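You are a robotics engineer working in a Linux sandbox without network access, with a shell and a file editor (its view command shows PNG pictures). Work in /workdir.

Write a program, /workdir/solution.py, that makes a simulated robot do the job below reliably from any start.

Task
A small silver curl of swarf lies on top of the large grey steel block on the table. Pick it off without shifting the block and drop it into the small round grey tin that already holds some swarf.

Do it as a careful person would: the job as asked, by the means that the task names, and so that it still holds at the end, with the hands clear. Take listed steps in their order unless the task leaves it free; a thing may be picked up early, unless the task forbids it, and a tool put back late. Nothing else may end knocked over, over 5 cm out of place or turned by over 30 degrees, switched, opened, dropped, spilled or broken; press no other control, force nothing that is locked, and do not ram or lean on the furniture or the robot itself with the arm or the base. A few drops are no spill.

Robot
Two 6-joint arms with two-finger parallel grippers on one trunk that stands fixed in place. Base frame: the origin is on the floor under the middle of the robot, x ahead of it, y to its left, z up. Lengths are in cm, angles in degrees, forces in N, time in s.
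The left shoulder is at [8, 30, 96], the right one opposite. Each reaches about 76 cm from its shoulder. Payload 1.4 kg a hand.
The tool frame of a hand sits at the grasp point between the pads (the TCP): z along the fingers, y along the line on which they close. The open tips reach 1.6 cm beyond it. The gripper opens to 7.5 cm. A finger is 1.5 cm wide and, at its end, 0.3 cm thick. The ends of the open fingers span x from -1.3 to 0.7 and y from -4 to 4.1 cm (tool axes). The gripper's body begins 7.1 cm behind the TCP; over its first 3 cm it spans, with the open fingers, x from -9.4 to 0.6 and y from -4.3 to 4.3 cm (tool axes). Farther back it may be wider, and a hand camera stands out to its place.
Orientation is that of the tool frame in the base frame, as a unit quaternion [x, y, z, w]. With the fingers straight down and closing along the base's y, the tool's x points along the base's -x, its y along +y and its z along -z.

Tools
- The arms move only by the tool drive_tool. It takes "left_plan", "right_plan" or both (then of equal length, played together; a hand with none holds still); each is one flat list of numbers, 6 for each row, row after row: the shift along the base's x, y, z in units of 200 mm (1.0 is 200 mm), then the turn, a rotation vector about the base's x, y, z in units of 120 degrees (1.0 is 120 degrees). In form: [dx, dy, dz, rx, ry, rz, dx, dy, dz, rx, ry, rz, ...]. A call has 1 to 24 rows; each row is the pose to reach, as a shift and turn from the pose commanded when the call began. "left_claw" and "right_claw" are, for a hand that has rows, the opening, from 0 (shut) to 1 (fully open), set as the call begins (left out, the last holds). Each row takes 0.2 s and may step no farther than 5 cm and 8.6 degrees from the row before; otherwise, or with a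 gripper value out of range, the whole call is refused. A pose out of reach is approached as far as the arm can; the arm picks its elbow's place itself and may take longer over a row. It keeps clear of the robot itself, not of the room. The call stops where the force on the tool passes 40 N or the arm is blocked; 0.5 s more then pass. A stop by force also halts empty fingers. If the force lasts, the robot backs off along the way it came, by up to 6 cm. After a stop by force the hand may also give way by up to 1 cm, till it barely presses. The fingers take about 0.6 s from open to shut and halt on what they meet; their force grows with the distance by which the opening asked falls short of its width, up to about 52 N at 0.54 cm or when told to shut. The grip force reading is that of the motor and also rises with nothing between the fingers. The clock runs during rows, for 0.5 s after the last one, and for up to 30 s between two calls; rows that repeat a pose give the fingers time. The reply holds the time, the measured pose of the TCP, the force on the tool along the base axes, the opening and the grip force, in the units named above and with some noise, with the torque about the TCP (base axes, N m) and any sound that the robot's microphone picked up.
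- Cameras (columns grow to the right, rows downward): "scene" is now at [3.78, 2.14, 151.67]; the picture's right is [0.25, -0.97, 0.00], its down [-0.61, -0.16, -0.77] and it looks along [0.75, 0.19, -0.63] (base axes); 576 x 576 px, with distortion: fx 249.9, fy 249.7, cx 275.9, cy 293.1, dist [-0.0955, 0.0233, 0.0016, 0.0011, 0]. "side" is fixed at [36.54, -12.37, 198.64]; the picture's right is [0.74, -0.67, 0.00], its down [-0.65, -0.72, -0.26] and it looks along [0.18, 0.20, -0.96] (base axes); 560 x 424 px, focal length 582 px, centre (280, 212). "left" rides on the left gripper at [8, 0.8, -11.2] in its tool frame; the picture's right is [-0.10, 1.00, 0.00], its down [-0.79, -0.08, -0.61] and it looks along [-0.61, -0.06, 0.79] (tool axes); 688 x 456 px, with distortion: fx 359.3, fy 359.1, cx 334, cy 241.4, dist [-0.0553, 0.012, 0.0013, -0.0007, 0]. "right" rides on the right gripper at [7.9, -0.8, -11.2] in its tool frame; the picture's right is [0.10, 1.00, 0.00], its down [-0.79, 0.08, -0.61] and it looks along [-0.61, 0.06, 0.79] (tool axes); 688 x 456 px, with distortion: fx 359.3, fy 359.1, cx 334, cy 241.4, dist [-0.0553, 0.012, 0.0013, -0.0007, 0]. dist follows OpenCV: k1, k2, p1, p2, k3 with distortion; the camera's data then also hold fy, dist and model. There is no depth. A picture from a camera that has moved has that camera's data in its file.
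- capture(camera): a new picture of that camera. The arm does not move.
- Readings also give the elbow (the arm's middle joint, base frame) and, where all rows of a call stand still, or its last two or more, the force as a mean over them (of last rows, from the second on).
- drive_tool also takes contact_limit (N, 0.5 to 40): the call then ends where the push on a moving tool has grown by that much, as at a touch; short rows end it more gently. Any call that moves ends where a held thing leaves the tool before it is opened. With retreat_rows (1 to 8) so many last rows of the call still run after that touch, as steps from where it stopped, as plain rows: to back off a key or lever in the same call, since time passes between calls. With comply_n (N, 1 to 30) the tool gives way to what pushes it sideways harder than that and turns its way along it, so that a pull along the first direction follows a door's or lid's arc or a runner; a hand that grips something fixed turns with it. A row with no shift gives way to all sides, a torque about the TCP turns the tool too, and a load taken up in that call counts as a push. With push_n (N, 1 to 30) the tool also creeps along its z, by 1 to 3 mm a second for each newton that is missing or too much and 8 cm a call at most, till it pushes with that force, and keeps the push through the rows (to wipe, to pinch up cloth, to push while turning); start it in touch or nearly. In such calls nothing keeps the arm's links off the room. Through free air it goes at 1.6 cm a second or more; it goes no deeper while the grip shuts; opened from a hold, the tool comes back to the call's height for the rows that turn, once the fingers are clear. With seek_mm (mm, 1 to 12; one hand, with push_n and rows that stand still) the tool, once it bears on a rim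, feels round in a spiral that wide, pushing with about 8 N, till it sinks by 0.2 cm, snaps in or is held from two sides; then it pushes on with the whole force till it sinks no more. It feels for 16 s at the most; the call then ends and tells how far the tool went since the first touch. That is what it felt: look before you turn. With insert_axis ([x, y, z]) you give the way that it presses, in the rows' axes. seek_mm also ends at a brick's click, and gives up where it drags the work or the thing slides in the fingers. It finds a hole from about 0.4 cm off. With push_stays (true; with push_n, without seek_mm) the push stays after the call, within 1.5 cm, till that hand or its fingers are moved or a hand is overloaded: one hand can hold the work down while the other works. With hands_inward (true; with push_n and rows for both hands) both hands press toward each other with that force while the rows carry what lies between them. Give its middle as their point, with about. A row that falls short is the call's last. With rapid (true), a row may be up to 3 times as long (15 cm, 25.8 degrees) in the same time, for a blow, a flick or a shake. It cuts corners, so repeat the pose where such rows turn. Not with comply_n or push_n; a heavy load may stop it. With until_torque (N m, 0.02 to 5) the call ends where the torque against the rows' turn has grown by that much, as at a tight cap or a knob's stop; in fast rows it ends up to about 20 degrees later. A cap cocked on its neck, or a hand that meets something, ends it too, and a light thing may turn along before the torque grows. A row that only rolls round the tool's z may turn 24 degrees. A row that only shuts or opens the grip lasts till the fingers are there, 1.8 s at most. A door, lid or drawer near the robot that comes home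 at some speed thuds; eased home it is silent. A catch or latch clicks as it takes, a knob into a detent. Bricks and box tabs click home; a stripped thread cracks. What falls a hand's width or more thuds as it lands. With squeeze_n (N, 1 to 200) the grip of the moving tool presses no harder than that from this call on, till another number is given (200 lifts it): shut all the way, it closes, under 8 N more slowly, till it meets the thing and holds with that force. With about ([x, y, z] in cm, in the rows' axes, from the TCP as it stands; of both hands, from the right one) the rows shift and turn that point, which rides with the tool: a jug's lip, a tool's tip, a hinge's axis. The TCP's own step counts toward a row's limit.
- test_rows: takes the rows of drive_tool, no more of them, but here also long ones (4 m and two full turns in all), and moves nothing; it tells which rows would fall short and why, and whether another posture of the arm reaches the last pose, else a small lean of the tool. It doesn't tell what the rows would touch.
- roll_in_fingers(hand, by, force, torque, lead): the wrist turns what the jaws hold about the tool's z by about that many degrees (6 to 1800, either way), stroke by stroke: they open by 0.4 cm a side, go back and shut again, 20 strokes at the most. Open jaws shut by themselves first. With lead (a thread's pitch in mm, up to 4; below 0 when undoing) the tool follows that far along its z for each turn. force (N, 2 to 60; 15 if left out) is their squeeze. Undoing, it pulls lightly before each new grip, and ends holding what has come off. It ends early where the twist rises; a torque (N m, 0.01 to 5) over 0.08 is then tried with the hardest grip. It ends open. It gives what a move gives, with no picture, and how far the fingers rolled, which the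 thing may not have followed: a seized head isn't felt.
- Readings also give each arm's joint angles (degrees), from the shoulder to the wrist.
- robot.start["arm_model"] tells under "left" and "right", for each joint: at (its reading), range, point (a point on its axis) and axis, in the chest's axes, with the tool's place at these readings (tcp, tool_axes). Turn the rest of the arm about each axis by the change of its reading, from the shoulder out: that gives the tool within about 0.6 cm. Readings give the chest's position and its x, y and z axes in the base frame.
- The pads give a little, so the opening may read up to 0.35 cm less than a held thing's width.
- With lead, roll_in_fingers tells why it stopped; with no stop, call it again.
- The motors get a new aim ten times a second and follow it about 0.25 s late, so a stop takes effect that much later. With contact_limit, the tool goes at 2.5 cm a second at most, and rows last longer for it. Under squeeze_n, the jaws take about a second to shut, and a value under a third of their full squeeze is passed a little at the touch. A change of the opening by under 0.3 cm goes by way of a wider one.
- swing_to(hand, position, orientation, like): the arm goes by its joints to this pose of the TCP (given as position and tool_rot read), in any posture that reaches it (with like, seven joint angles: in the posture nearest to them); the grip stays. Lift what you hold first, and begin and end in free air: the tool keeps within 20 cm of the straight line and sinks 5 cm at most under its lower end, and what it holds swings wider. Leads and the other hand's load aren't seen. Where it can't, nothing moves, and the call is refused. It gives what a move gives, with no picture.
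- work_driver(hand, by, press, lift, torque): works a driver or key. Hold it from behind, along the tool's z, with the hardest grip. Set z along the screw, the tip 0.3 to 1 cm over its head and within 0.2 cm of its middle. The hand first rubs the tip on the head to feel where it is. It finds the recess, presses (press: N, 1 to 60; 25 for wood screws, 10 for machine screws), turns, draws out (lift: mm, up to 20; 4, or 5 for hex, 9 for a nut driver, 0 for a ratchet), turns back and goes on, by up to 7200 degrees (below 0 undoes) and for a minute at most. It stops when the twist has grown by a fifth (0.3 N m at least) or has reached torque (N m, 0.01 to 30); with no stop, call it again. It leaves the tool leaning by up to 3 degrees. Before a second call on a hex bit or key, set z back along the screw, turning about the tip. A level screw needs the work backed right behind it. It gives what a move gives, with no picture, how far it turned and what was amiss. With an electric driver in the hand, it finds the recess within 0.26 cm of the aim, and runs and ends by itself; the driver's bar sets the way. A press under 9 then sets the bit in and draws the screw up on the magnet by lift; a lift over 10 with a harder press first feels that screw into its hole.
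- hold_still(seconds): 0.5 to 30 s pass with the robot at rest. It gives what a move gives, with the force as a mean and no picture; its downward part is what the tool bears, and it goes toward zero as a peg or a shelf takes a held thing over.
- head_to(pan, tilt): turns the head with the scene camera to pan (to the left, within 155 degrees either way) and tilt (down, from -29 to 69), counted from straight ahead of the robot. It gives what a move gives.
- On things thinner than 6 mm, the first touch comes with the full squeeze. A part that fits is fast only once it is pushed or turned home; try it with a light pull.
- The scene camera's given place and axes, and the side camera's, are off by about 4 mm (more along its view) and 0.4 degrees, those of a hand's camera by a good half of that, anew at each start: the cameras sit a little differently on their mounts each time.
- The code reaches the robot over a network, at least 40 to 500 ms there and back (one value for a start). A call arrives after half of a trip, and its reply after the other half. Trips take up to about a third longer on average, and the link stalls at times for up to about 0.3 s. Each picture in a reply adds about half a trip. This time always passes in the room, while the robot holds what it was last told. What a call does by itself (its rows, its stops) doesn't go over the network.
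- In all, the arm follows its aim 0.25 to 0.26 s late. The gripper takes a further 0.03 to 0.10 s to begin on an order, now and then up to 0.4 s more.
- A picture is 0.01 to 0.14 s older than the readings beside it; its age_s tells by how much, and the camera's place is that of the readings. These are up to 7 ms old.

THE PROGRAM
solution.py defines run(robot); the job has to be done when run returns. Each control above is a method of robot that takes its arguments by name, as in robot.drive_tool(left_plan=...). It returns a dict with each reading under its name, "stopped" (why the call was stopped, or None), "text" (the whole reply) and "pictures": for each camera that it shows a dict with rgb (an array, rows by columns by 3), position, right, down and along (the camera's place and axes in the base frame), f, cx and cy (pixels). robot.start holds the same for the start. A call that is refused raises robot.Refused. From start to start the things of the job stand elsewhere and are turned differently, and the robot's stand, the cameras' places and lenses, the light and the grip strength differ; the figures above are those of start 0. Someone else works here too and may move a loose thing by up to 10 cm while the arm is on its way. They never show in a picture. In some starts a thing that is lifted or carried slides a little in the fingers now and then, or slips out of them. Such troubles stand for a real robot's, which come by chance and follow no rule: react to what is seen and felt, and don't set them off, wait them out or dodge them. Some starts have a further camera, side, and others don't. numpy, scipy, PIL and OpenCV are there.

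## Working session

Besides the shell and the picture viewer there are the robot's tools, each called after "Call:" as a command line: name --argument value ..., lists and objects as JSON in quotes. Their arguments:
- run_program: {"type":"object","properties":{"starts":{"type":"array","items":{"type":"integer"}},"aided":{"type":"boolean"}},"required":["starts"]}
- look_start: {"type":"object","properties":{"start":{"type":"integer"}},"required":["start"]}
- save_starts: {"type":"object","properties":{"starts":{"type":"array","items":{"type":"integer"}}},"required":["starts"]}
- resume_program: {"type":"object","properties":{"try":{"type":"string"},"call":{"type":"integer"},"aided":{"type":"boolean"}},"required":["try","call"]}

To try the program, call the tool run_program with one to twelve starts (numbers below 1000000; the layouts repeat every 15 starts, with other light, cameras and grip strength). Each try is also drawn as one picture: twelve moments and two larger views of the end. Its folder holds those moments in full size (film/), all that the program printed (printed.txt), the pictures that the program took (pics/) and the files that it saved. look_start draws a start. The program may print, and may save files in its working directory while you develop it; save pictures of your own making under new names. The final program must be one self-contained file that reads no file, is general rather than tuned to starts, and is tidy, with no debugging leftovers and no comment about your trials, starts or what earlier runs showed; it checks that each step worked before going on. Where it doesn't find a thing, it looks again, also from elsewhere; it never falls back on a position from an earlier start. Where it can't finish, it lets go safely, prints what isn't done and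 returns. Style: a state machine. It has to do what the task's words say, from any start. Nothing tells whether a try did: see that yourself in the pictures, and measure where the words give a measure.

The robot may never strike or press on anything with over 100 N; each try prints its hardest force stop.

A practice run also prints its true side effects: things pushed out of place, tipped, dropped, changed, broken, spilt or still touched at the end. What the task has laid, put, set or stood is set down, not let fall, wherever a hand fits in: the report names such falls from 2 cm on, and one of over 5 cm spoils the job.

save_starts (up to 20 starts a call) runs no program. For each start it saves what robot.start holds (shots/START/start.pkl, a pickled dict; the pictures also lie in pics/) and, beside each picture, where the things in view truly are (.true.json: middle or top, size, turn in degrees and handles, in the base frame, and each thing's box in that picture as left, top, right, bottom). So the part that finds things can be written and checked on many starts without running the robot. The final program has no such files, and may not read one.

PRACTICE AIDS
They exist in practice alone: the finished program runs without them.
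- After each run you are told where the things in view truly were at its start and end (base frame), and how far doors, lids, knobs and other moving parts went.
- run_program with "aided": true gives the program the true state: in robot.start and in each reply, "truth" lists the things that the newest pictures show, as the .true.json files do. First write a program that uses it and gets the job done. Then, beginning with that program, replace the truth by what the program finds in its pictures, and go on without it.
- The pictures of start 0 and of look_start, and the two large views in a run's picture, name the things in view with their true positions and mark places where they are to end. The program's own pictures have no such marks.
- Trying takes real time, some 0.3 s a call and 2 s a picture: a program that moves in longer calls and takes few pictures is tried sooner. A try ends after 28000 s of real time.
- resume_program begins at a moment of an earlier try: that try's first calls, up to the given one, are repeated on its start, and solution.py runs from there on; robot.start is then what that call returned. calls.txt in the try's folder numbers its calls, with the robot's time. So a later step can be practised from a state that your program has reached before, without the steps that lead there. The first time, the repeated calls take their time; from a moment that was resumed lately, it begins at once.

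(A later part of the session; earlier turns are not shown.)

View /workdir/view/scenes0.png

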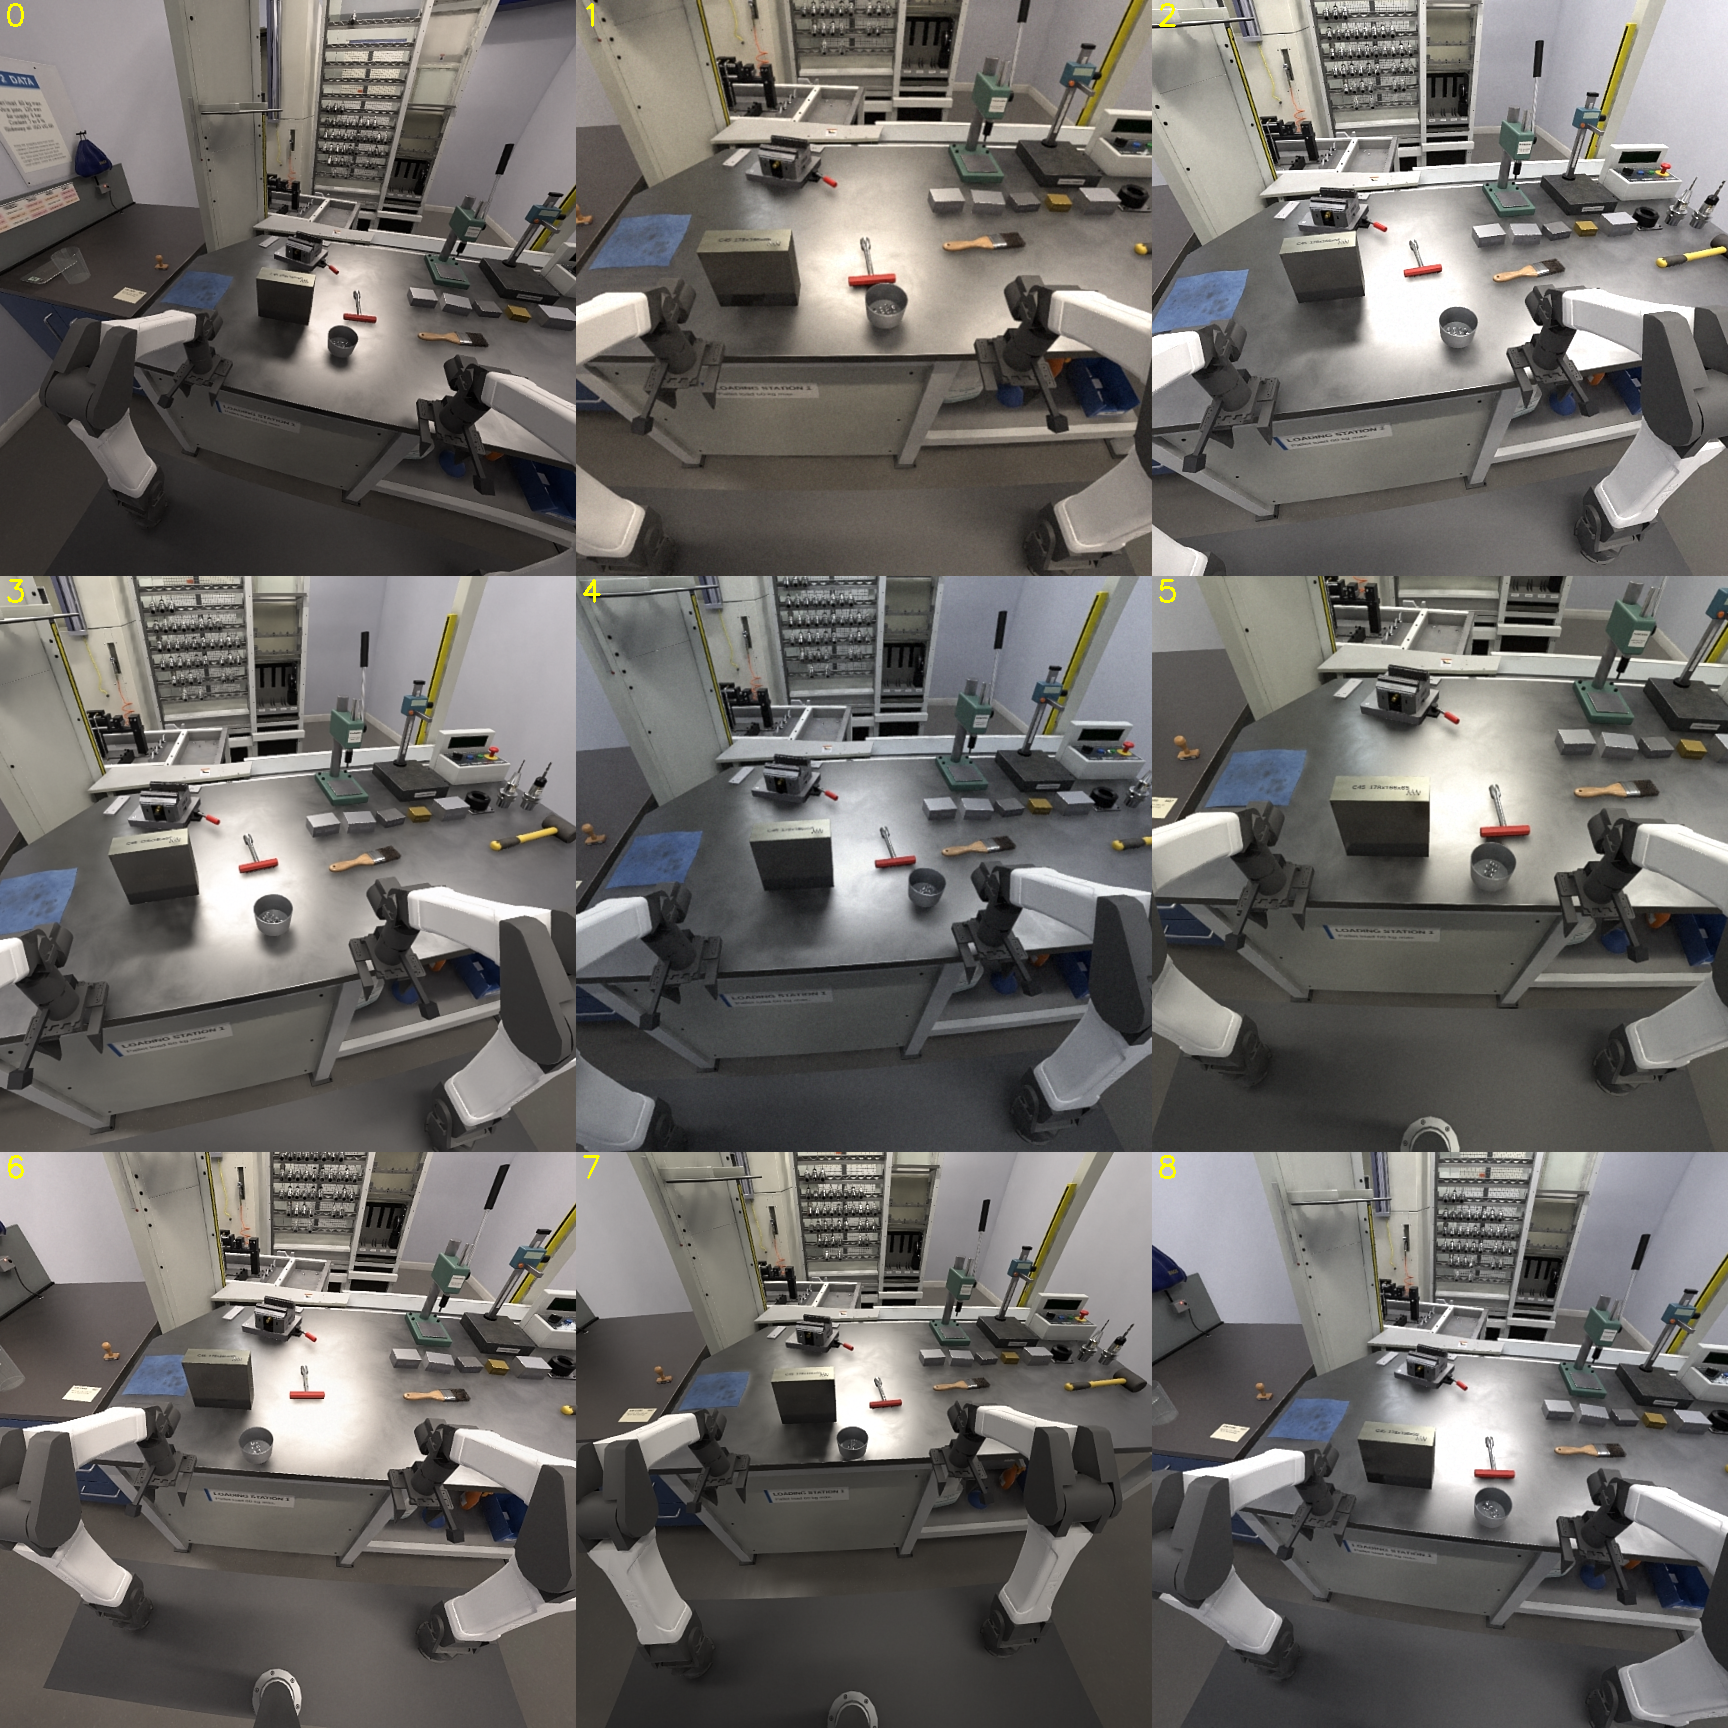

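View /workdir/view/scenes1.png

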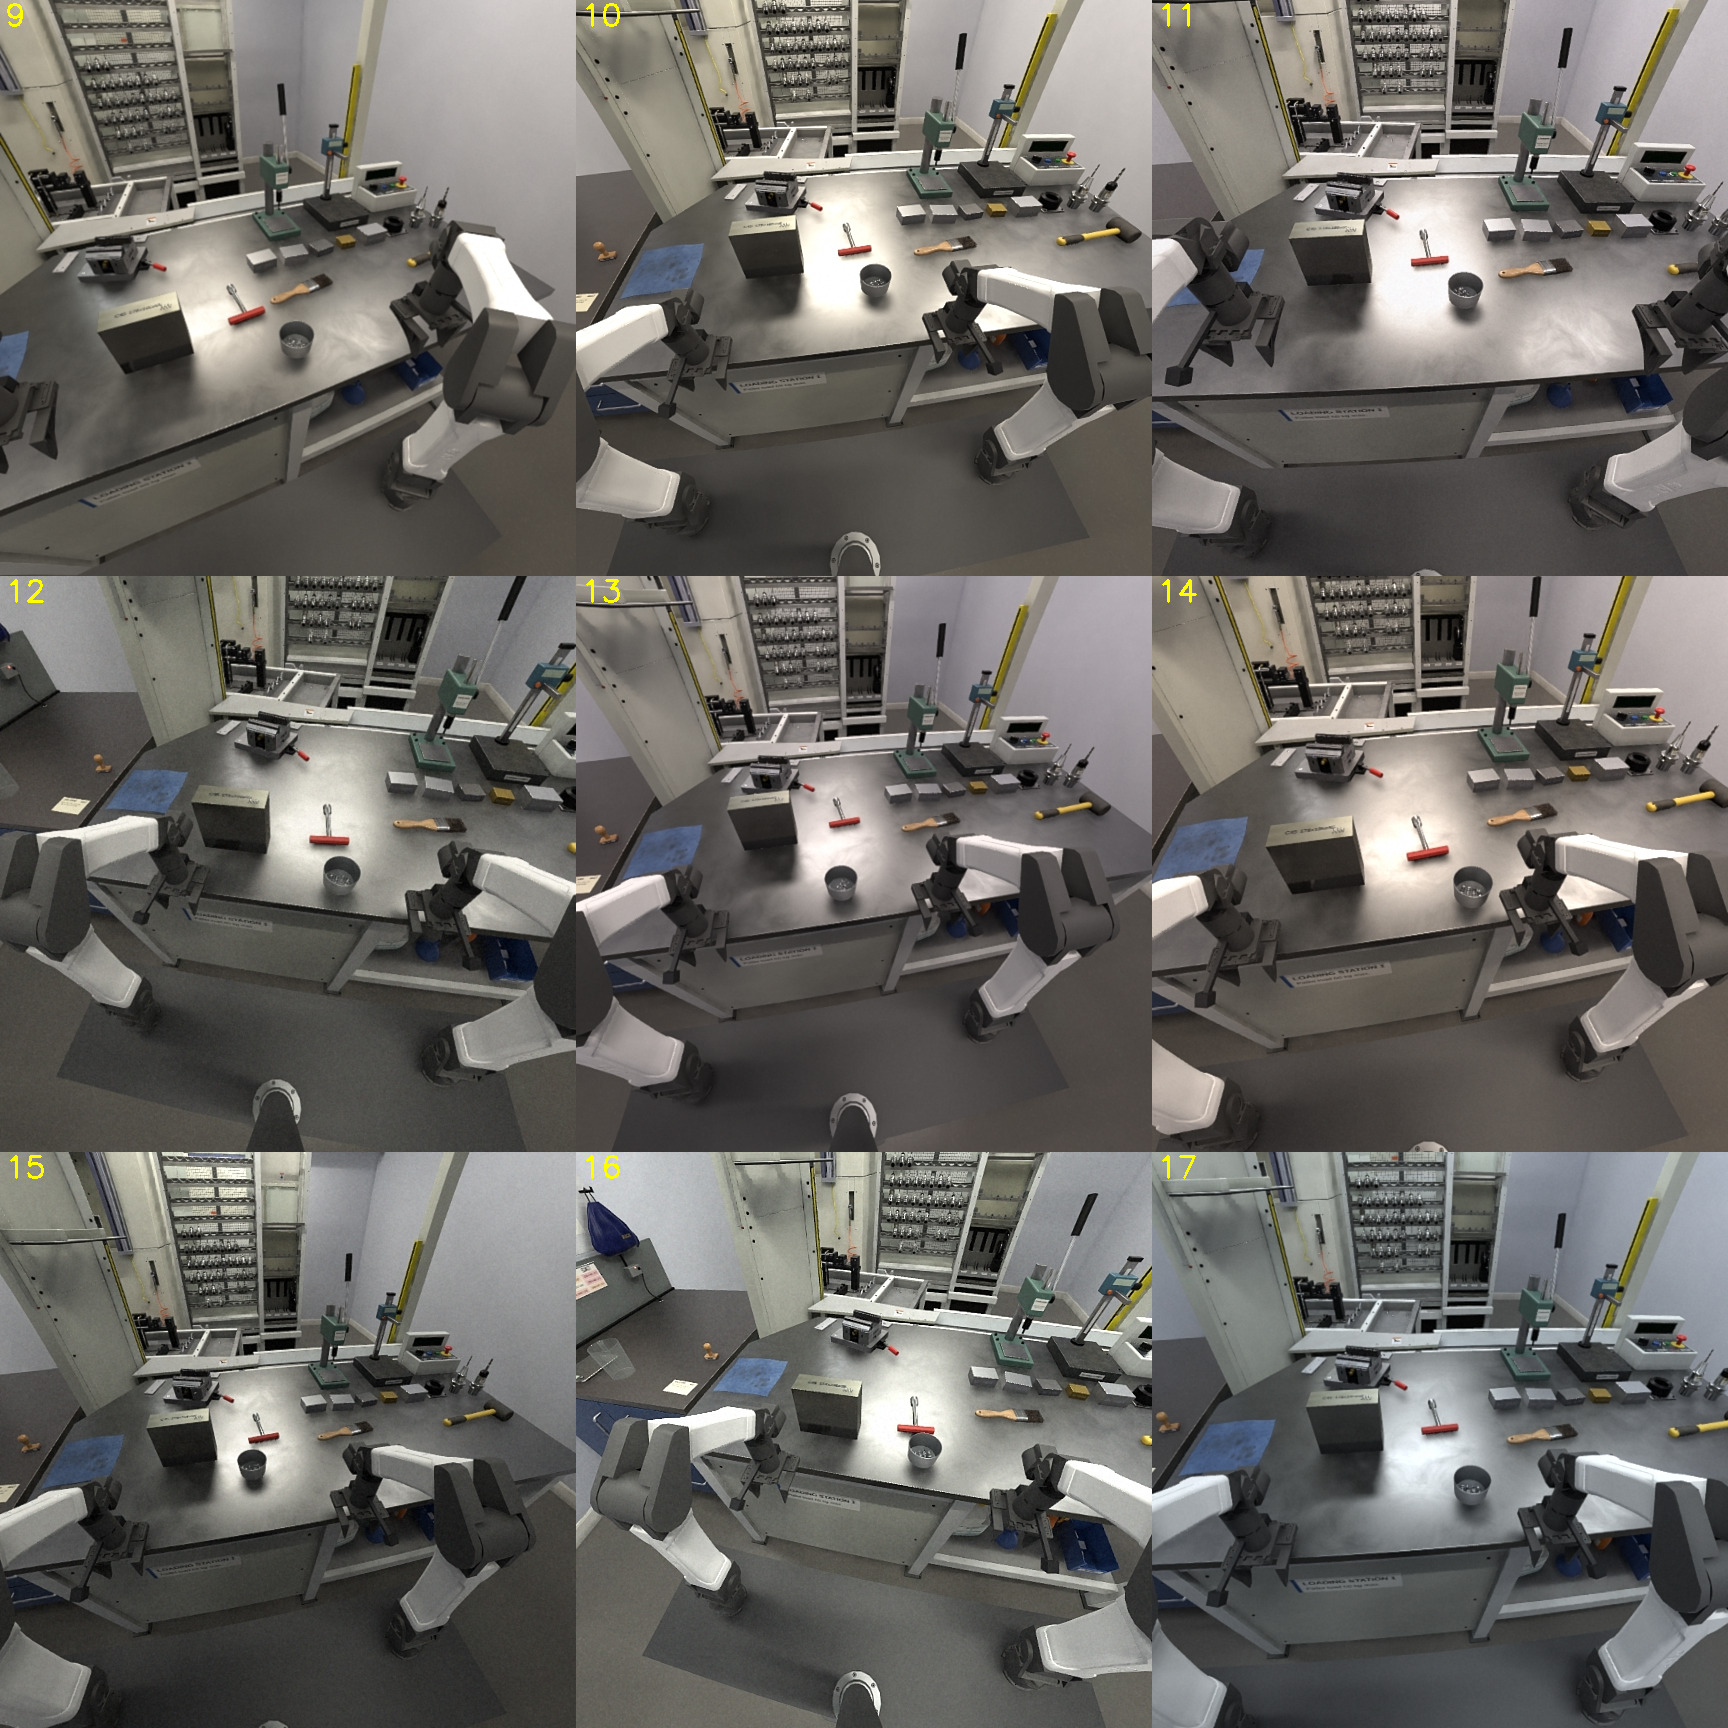

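```bash
cd /workdir; python3 -c "
import cv2,numpy as np,json
ims=[]
for s in range(12):
    im=cv2.imread(f'shots/{s}/pics/000_scene.png')
    th=json.load(open(f'shots/{s}/pics/000_scene.true.json'))['things']
    row=[]
    for n in ['large grey steel block','swarf tin']:
        t=[t for t in th if t['name']==n and 'box' in t]
        b=t[0]['box']; cx,cy=(b[0]+b[2])//2,(b[1]+b[3])//2
        r=60 if n[0]=='l' else 30
        c=cv2.getRectSubPix(im,(2*r,2*r),(cx,cy)); c=cv2.resize(c,(300,300),interpolation=cv2.INTER_CUBIC)
        row.append(c)
    c=np.hstack(row); cv2.putText(c,str(s),(5,25),0,1,(0,255,255),2); ims.append(c)
cv2.imwrite('view/z.png',np.vstack([np.hstack(ims[i*3:i*3+3]) for i in range(4)]))
ims=[]
for s in range(12):
    im=cv2.imread(f'shots/{s}/pics/000_side.png'); im=cv2.resize(im,(560,424)); cv2.putText(im,str(s),(5,25),0,1,(0,255,255),2); ims.append(im)
cv2.imwrite('view/sides.png',np.vstack([np.hstack(ims[i*3:i*3+3]) for i in range(4)]))
"
```

```text
(no output)
```

View /workdir/view/z.png

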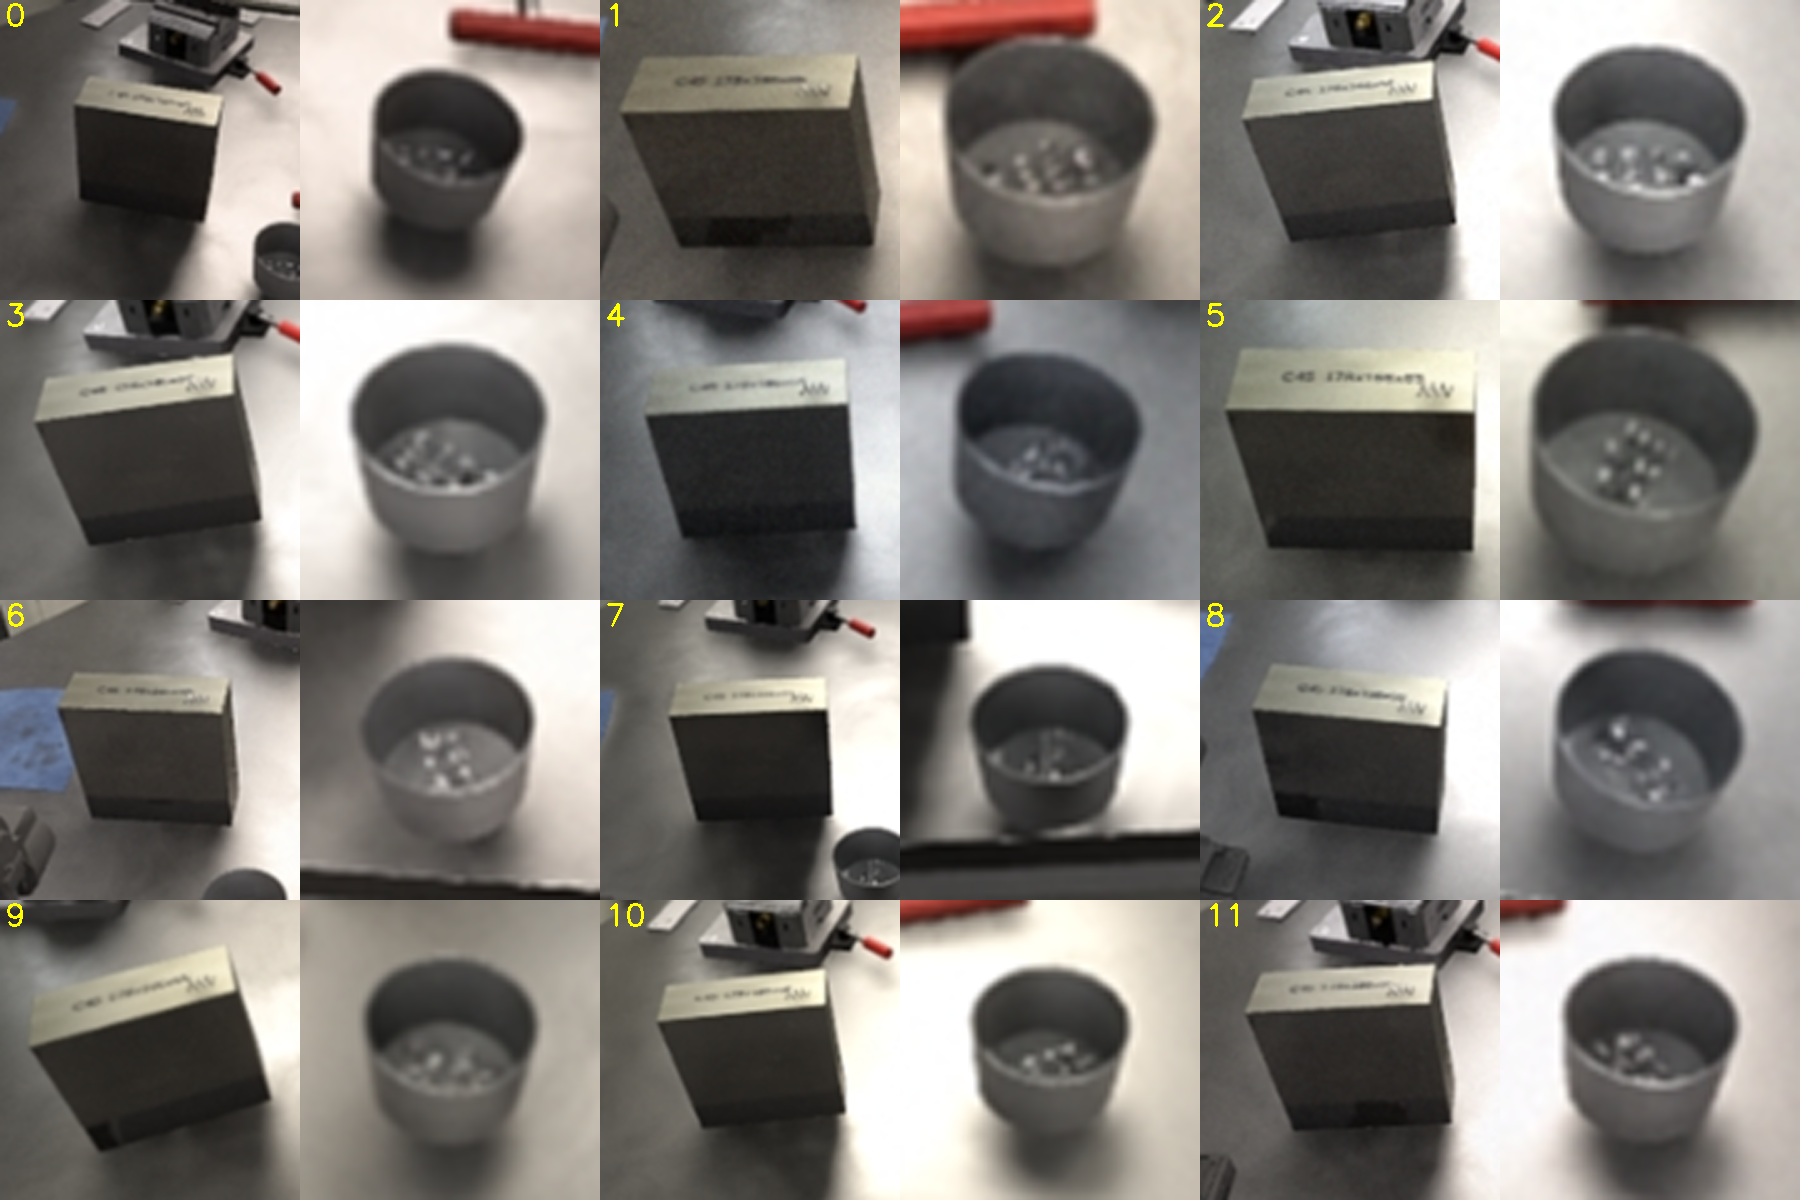

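View /workdir/view/sides.png

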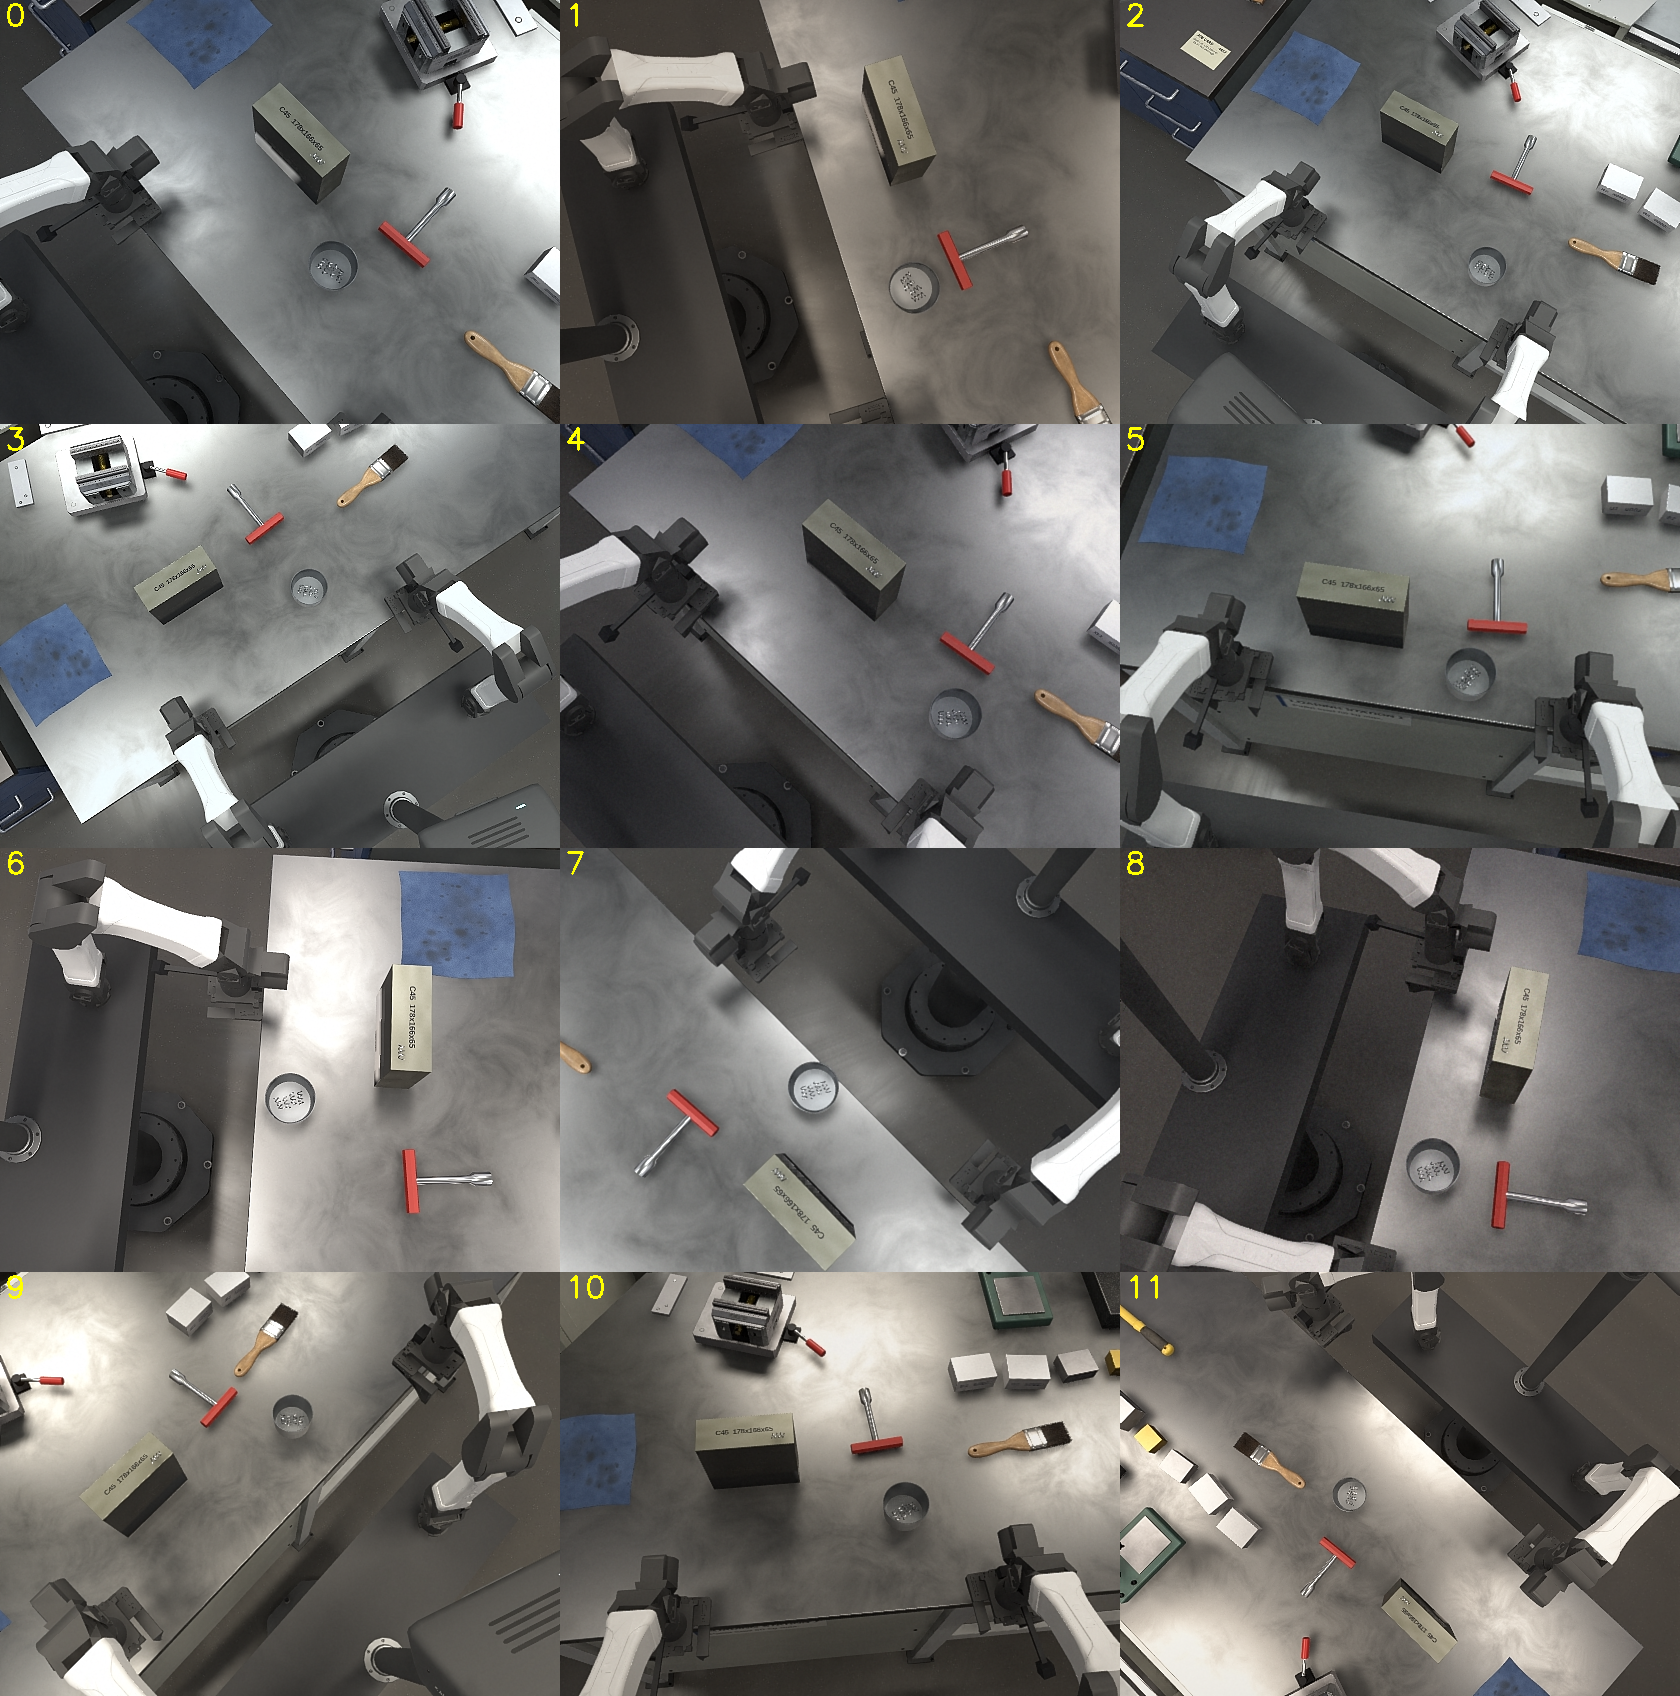

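```bash
cd /workdir; cat > kin.py <<'E'
import numpy as np
from scipy.spatial.transform import Rotation as Rot
from scipy.optimize import least_squares
def rv(v): return Rot.from_rotvec(v).as_matrix()
class Arm:
    def __init__(s,start,hand):
        m=start['arm_model'][hand]; s.m=m
        s.at=np.array(m['at']); s.rng=np.array(m['range']); s.pt=np.array(m['point'])+np.array(start['chest position']); s.ax=np.array(m['axis'])
        s.tcp=np.array(m['tcp'])+np.array(start['chest position']); s.R0=np.array(m['tool_axes']).T
        s.idx=[i for i in range(7) if s.rng[i,1]>s.rng[i,0]]
    def fk(s,q):
        R=np.eye(3); t=np.zeros(3); pts=[];axs=[]
        for k,i in enumerate(s.idx):
            pts.append(R@s.pt[i]+t); axs.append(R@s.ax[i])
            Ri=rv(s.ax[i]/np.linalg.norm(s.ax[i])*np.radians(q[k]-s.at[i]))
            t=t+R@(s.pt[i]-Ri@s.pt[i]); R=R@Ri
        return R@s.tcp+t,R@s.R0,np.array(pts),np.array(axs)
    def ik(s,p,R,q0=None):
        q=np.array(q0 if q0 is not None else [0,30,80,30,90,0],float)
        lo,hi=s.rng[s.idx].T.copy(); lo[2]=16
        for it in range(60):
            pp,RR,pts,axs=s.fk(q)
            e=np.r_[p-pp,20*Rot.from_matrix(R@RR.T).as_rotvec()]
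            if np.linalg.norm(e)<0.02: break
            J=np.vstack([np.cross(axs,pp-pts).T,20*axs.T])
            d=np.degrees(np.linalg.solve(J.T@J+1.0*np.eye(6),J.T@e))
            d*=min(1,20/np.abs(d).max()); q=np.clip(q+d,lo,hi)
        return q,np.linalg.norm(e)
def toolR(az,pitch,roll=0):
    a,t=np.radians([az,pitch])
    z=np.array([np.cos(a)*np.cos(t),np.sin(a)*np.cos(t),-np.sin(t)]); y=np.array([-np.sin(a),np.cos(a),0]); x=np.cross(y,z)
    return np.c_[x,y,z]@rv([0,0,np.radians(roll)])
E
cat > reach.py <<'E'
from kin import *
import pickle,json
for s in range(15):
    d=pickle.load(open(f'shots/{s}/start.pkl','rb'))
    th=json.load(open(f'shots/{s}/pics/000_scene.true.json'))['things']
    b=np.array([t for t in th if 'block' in t['name']][0]['centre']); tin=np.array([t for t in th if 'tin' in t['name']][0]['centre'])
    c=b+[-1.7,-6,9.8]
    out=f'{s:2d} curl {c[:2].round(0)} tin {tin[:2].round(0)} '
    for h in ['left','right']:
        A=Arm(d,h); sh=A.pt[0]
        def mp(p,az):
            for t in range(90,-1,-2):
                q,e=A.ik(p,toolR(az,t))
                if e<0.1 and q[2]>28: return t
            return -1
        azc=np.degrees(np.arctan2(c[1]-sh[1],c[0]-sh[0])); azt=np.degrees(np.arctan2(tin[1]-sh[1],tin[0]-sh[0]))
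        out+=f'| {h} az {azc:4.0f} pitch radial {mp(c,azc):3d} az0 {mp(c,0):3d} az90 {mp(c,-90 if h=="left" else 90):3d} tin {mp(np.r_[tin[:2],95],azt):3d} '
    print(out)
E
python3 reach.py
```

```text
 0 curl [64.  9.] tin [56. -5.] | left az  -20 pitch radial  32 az0  30 az90  -1 tin  48 | right az   34 pitch radial  14 az0   2 az90  -1 tin  60 
 1 curl [54. 14.] tin [50. -8.] | left az  -18 pitch radial  52 az0  52 az90  -1 tin  54 | right az   42 pitch radial  26 az0  12 az90   6 tin  74 
 2 curl [68.  9.] tin [ 50. -16.] | left az  -19 pitch radial  26 az0  24 az90  -1 tin  46 | right az   32 pitch radial   6 az0  -1 az90  -1 tin  82 
 3 curl [66.  9.] tin [ 52. -11.] | left az  -19 pitch radial  28 az0  26 az90  -1 tin  48 | right az   33 pitch radial   8 az0  -1 az90  -1 tin  74 
 4 curl [58.  4.] tin [ 53. -21.] | left az  -27 pitch radial  38 az0  34 az90   8 tin  30 | right az   33 pitch radial  32 az0  24 az90   6 tin  80 
 5 curl [48.  4.] tin [ 42. -12.] | left az  -32 pitch radial  56 az0  52 az90  36 tin  62 | right az   39 pitch radial  48 az0  40 az90  32 tin  90 
 6 curl [63. 16.] tin [46. 10.] | left az  -14 pitch radial  38 az0  38 az90  -1 tin  84 | right az   39 pitch radial   4 az0  -1 az90  -1 tin  60 
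 7 curl [68.  4.] tin [54. -3.] | left az  -23 pitch radial  22 az0  18 az90  -1 tin  54 | right az   29 pitch radial  12 az0   4 az90  -1 tin  62 
 8 curl [49.  9.] tin [42. -9.] | left az  -26 pitch radial  58 az0  56 az90  32 tin  66 | right az   42 pitch radial  40 az0  28 az90  24 tin  88 
 9 curl [53.  4.] tin [ 44. -25.] | left az  -29 pitch radial  46 az0  42 az90  20 tin  36 | right az   35 pitch radial  40 az0  32 az90  18 tin  90 
10 curl [65.  9.] tin [ 54. -14.] | left az  -20 pitch radial  32 az0  30 az90  -1 tin  38 | right az   34 pitch radial  14 az0   2 az90  -1 tin  70 
11 curl [63. 14.] tin [ 54. -14.] | left az  -16 pitch radial  38 az0  36 az90  -1 tin  40 | right az   38 pitch radial  10 az0  -1 az90  -1 tin  70 
12 curl [51. 14.] tin [43. -9.] | left az  -20 pitch radial  58 az0  58 az90  -1 tin  64 | right az   44 pitch radial  30 az0  16 az90  14 tin  86 
13 curl [68.  9.] tin [46. -6.] | left az  -19 pitch radial  26 az0  24 az90  -1 tin  66 | right az   32 pitch radial   4 az0  -1 az90  -1 tin  82 
14 curl [52.  9.] tin [ 44. -19.] | left az  -25 pitch radial  54 az0  52 az90  22 tin  48 | right az   40 pitch radial  36 az0  24 az90  18 tin  90 
```

```bash
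cd /workdir; cat > devlib.py <<'E'
import pickle
class Dev:
    def __init__(s,robot):
        s.r=robot; s.last=robot.start; s.log=[]; s.truth={}
        s.note(robot.start,'start')
    def note(s,rep,tag):
        s.last=rep; s.log.append((tag,rep))
        return rep
    def pose(s,h): return np.array(s.last[h+'_position']),Rot.from_quat(s.last[h+'_tool_rot']).as_matrix()
    def shift(s,h,d,w=np.zeros(3),step=3.5,hold=0,tag='move',**kw):
        n=int(max(1,np.ceil(np.linalg.norm(d)/step),np.ceil(np.degrees(np.linalg.norm(w))/7)))
        k=int(np.ceil(n/22)); n=int(np.ceil(n/k))
        for _ in range(k):
            rows=[np.r_[np.array(d)/20,np.degrees(w)/120]/k*min(1,(i+1)/n) for i in range(n+hold)]
            rep=s.note(s.r.drive_tool(**{h+'_plan':[float(x) for x in np.ravel(rows)]},**kw),tag)
        p,R=s.pose(h)
        print(tag,'t',rep['clock'],'p',p,'F',rep[h+'_contact_force'],'w',rep[h+'_width'],rep[h+'_grip_force'],'stop',rep['stopped'],'pics',list(rep.get('pictures',{})))
        return rep
    def goto(s,h,p,R,**kw):
        p0,R0=s.pose(h)
        rep=s.shift(h,np.array(p)-p0,Rot.from_matrix(R@R0.T).as_rotvec(),**kw)
        p1,R1=s.pose(h); print('    err',(p1-p).round(2),np.degrees(Rot.from_matrix(R1@R.T).as_rotvec()).round(1))
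        return rep
    def cap(s,c,tag='cap'): return s.note(s.r.capture(camera=c),tag)
    def save(s): pickle.dump(s.log,open('log.pkl','wb'))
E
cat > exp1.py <<'E'
def run(robot):
    import os; print(os.getcwd())
    D=Dev(robot)
    try:
        T=robot.start['truth']; print(T if not isinstance(T,list) else T[:2])
        th=T if isinstance(T,list) else T['things']
        b=np.array([t for t in th if 'block' in t['name']][0]['centre']); c=b+[-1.7,-6,8.8]
        D.shift('left',[-2,0,20],left_claw=0.55)
        print(D.last['text'])
        D.goto('left',c+[-16,0,5],toolR(0,60)); D.cap('left')
        D.goto('left',c+[-10,0,5],toolR(0,45)); D.cap('left')
        D.goto('left',c+[-8,0,8],toolR(0,30)); D.cap('left')
        D.goto('left',c+[-4,0,4],toolR(0,28)); D.cap('left')
        D.goto('left',c+[-1,0,3],toolR(0,26)); D.cap('left')
        D.goto('left',c+[-1,0,3],toolR(0,26)); D.cap('left'); D.cap('scene'); D.cap('side')
        D.shift('right',[-2,0,20])
        D.goto('right',c+[-12,-16,3],toolR(45,35)); D.cap('right')
        print(D.last['text'])
        for o in [1,0.3,0]:
            D.shift('left',[0,0,0],hold=3,left_claw=o); D.cap('left'); D.cap('right')
    finally: D.save()
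E
cat kin.py devlib.py exp1.py > solution.py
```

```text
(no output)
```

Call:
run_program --starts '[0]' --aided true

```text
start 0: the program crashed; ended at 4 s after 3 calls; force stops 0; side effects: none; picture: runs/002_start0/film.png
truly, at the start (base frame, cm): swarf curl middle [64.5, 9.0, 107.1], turned -90.0 degrees; swarf tin middle [56.4, -4.9, 92.5], turned -163.0 degrees; swarf curl middle [56.7, -6.9, 90.9], turned -153.0 degrees; swarf curl middle [56.6, -5.6, 90.9], turned -159.0 degrees; swarf curl middle [55.9, -4.4, 90.9], turned -166.0 degrees; swarf curl middle [55.8, -3.0, 90.9], turned -172.0 degrees; paint brush middle [68.0, -41.0, 90.8], turned -82.0 degrees; large grey steel block middle [66.2, 15.0, 98.3], turned -90.0 degrees
truly, at the end (base frame, cm): swarf curl middle [64.5, 9.0, 107.1], turned -90.0 degrees; swarf tin middle [56.4, -4.9, 92.5], turned -163.0 degrees; large grey steel block middle [66.2, 15.0, 98.3], turned -90.0 degrees; swarf curl middle [55.8, -3.0, 90.9], turned -172.0 degrees; swarf curl middle [55.9, -4.4, 90.9], turned -166.0 degrees; swarf curl middle [56.6, -5.6, 90.9], turned -159.0 degrees; swarf curl middle [56.7, -6.9, 90.9], turned -153.0 degrees; paint brush middle [68.0, -41.0, 90.8], turned -82.0 degrees; red T-handle vice wrench middle [76.1, -10.1, 91.2], turned -85.0 degrees
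/workdir/runs/002_start0
[{'name': 'swarf curl', 'centre': [64.5, 9.0, 107.1], 'size': [2.4, 1.0, 1.1], 'yaw': -90.0, 'tilt': 0, 'foot_top_z': [106.6, 107.7]}, {'name': 'swarf tin', 'centre': [56.4, -4.9, 92.5], 'size': [9.0, 8.8, 5.0], 'yaw': -163.0, 'tilt': 0, 'foot_top_z': [90.0, 95.0]}]
move t 1.6 p [ 29.25  30.21 103.21] F [-0.8, 0.7, -3.4] w 4.09 0.0 stop None pics []
clock: 1.6
left_position: [29.25, 30.21, 103.21]
left_tool_rot: [-0.001, 1.0, 0.004, -0.004]
left_contact_force: [-0.8, 0.7, -3.4]
left_torque: [0.02, -0.03, -0.04]
left_width: 4.09
left_grip_force: 0.0
left_joint angles: [-0.2, 2.3, 0.0, 90.4, 87.7, 90.4, -0.2]
left_elbow: [9.09, 30.03, 122.41]
left hand out of reach, approached as far as the arm can: row 5 (row 5: joint 4 at its end (1 is at the shoulder); short by 1.7 cm and 0.0 degrees)
right_position: [30.7, -29.95, 88.43]
right_tool_rot: [-0.005, 1.0, -0.003, 0.003]
right_contact_force: [0.3, -0.5, 0.0]
right_torque: [0.02, 0.0, 0.0]
right_width: 7.5
right_grip_force: 0.1
right_joint angles: [0.4, 7.9, 0.0, 118.3, 53.3, 90.4, -0.2]
right_elbow: [11.6, -30.0, 122.09]
left joints allow a turn about the tool's z of: [90.0, -90.0]
chest position: [-0.0, -0.0, 96.01]
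chest axes: [[1.0, 0.0, 0.0], [0.0, 1.0, 0.0], [0.0, 0.0, 1.0]]
head pan, tilt: [14.3, 39.2]
move t 3.6 p [ 42.33  16.11 109.5 ] F [-3.6, 2.4, -5.4] w 4.09 0.0 stop None pics []
    err [-6.17  7.11 -2.6 ] [-0.8  7.5 -0.2]
Traceback (most recent call last):
  File "solution.py", line 68, in run
    D.goto('left',c+[-10,0,5],toolR(0,45)); D.cap('left')
    ~~~~~~^^^^^^^^^^^^^^^^^^^^^^^^^^^^^^^^
  File "solution.py", line 52, in goto
    p0,R0=s.pose(h)
          ~~~~~~^^^
  File "solution.py", line 41, in pose
    def pose(s,h): return np.array(s.last[h+'_position']),Rot.from_quat(s.last[h+'_tool_rot']).as_matrix()
                                   ~~~~~~^^^^^^^^^^^^^^^
KeyError: 'left_position'
```

```bash
cd /workdir; python3 - <<'E'
s=open('devlib.py').read()
s=s.replace("s.last=rep; s.log.append((tag,rep))","s.last={**s.last,**rep}; s.log.append((tag,{**s.last,'pictures':rep.get('pictures',{})}))\n        for l in rep['text'].split('\\n'):\n            if 'reach' in l or 'sound' in l or 'heard' in l: print('   !!',l)")
open('devlib.py','w').write(s)
s=open('exp1.py').read()
s=s.replace("D.shift('left',[-2,0,20],left_claw=0.55)\n        print(D.last['text'])","D.shift('left',[0,0,8],left_claw=0.55); D.shift('left',[2,0,16],np.radians([0,-35,0]))")
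s=s.replace("c+[-16,0,5],toolR(0,60)","c+[-14,0,6],toolR(0,52)").replace("c+[-10,0,5],toolR(0,45)","c+[-9,0,5],toolR(0,42)")
s=s.replace("D.shift('right',[-2,0,20])","D.shift('right',[0,0,8]); D.shift('right',[2,0,16],np.radians([0,-35,0]))")
s=s.replace("c+[-4,0,4],toolR(0,28)","c+[-4,0,4],toolR(0,26)").replace("toolR(0,26)); D.cap('left')\n        D.goto('left',c+[-1,0,3],toolR(0,26))","toolR(0,26)); D.cap('left')\n        D.goto('left',c+[-1,0,3],toolR(0,26))")
s=s.replace("c+[-12,-16,3],toolR(45,35)","c+[-7,-14,6],toolR(55,25)")
s=s.replace("; print(T if not isinstance(T,list) else T[:2])","")
open('exp1.py','w').write(s)
E
cat kin.py devlib.py exp1.py > solution.py
```

```text
(no output)
```

Call:
run_program --starts '[0]' --aided true

```text
start 0: the program ran to its end; ended at 23 s after 29 calls; force stops 0; side effects: pan curl is still touched; picture: runs/003_start0/film.png
truly, at the start (base frame, cm): swarf curl middle [64.5, 9.0, 107.1], turned -90.0 degrees; swarf tin middle [56.4, -4.9, 92.5], turned -163.0 degrees; swarf curl middle [56.7, -6.9, 90.9], turned -153.0 degrees; swarf curl middle [56.6, -5.6, 90.9], turned -159.0 degrees; swarf curl middle [55.9, -4.4, 90.9], turned -166.0 degrees; swarf curl middle [55.8, -3.0, 90.9], turned -172.0 degrees; paint brush middle [68.0, -41.0, 90.8], turned -82.0 degrees; large grey steel block middle [66.2, 15.0, 98.3], turned -90.0 degrees
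truly, at the end (base frame, cm): swarf curl middle [64.4, 9.2, 107.2], turned -90.0 degrees; swarf tin middle [56.4, -4.9, 92.5], turned -163.0 degrees; large grey steel block middle [66.2, 15.0, 98.3], turned -90.0 degrees; swarf curl middle [56.6, -5.6, 90.9], turned -159.0 degrees; swarf curl middle [56.7, -6.9, 90.9], turned -153.0 degrees; swarf curl middle [55.9, -4.4, 90.9], turned -166.0 degrees; swarf curl middle [55.8, -3.0, 90.9], turned -172.0 degrees; red T-handle vice wrench middle [76.1, -10.1, 91.2], turned -85.0 degrees; red plate lock lever middle [98.1, 2.4, 92.3], turned to 0.0 degrees (shut 0.0, open 60.0); front vice jaw middle [101.0, 16.4, 99.6], slid to 0.04 (shut -1.2, open 2.2); brass vice spindle middle [104.7, 15.1, 96.9], turned to -65.0 degrees (shut -3960.0, open 2160.0); paint brush middle [68.0, -41.0, 90.8], turned -82.0 degrees; steel centring vice middle [105.0, 15.0, 94.5], turned -109.0 degrees
truly, parts that move: red plate lock lever turns from 0 (shut) to 60 (open) degrees: 0 at the start, 0 to 0 on the way, 0 at the end; front vice jaw slides from -12 (shut) to 22 (open) mm: 0.4 at the start, 0.4 to 0.4 on the way, 0.4 at the end; brass vice spindle turns from -3960 (shut) to 2160 (open) degrees: -65 at the start, -65 to -65 on the way, -65 at the end
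/workdir/runs/003_start0
move t 1.2 p [30.68 30.28 96.14] F [-0.6, 0.3, -3.7] w 4.09 0.0 stop None pics []
move t 2.9 p [ 32.61  30.22 112.27] F [4.0, 0.7, 3.0] w 4.09 0.0 stop None pics []
   !! left hand out of reach, approached as far as the arm can: row 8 (row 8: joint 4 at its end (1 is at the shoulder); short by 3.0 cm and 0.0 degrees)
move t 5.1 p [ 49.56  11.   114.69] F [-4.1, 3.9, -3.6] w 4.09 0.0 stop None pics []
    err [-0.94  2.    1.59] [-2.6 -4.7 -0.3]
   !! left hand out of reach, approached as far as the arm can: row 1 (row 1: joint 4 at its end (1 is at the shoulder); short by 1.2 cm and 1.0 degrees)
move t 6.0 p [ 50.78  10.63 111.89] F [0.6, 0.6, 0.4] w 4.09 0.1 stop None pics []
    err [-4.72  1.63 -0.21] [0.2 7.7 0.3]
move t 7.4 p [ 56.52   9.23 115.03] F [4.4, -2.6, 4.5] w 4.09 0.0 stop None pics []
    err [ 0.02  0.23 -0.07] [0.1 0.2 0.3]
move t 8.6 p [ 60.06   8.72 111.64] F [0.4, -1.4, 1.7] w 4.09 0.0 stop None pics []
    err [-0.44 -0.28  0.54] [ 0.2 -0.2 -0.1]
move t 9.7 p [ 63.57   9.05 110.36] F [-10.1, 4.8, -5.3] w 4.09 0.0 stop None pics []
    err [0.07 0.05 0.26] [-0.2 -1.   0. ]
move t 10.7 p [ 63.48   9.08 110.05] F [-8.1, 2.9, -3.7] w 4.09 0.1 stop None pics []
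    err [-0.02  0.08 -0.05] [0.3 0.1 0. ]
move t 12.4 p [ 30.58 -29.98  96.03] F [-0.4, -0.1, -2.1] w 7.5 0.0 stop None pics []
move t 14.2 p [ 32.74 -29.9  112.12] F [-2.6, -1.2, -6.4] w 7.5 0.0 stop None pics []
move t 17.1 p [ 57.55  -5.29 113.9 ] F [-1.2, -0.2, -1.0] w 7.5 0.0 stop None pics []
    err [ 0.05 -0.29  0.8 ] [ 0.7 -0.8 -0.8]
taken
move t 18.9 p [ 63.45   9.09 110.16] F [-6.1, 3.8, -3.4] w 7.5 0.0 stop None pics []
move t 21.0 p [ 63.52   9.08 109.82] F [-3.8, 2.1, -0.5] w 2.35 8.1 stop None pics []
move t 22.9 p [ 63.46   9.12 109.89] F [-6.6, 3.0, -0.3] w 2.27 49.3 stop None pics []
```

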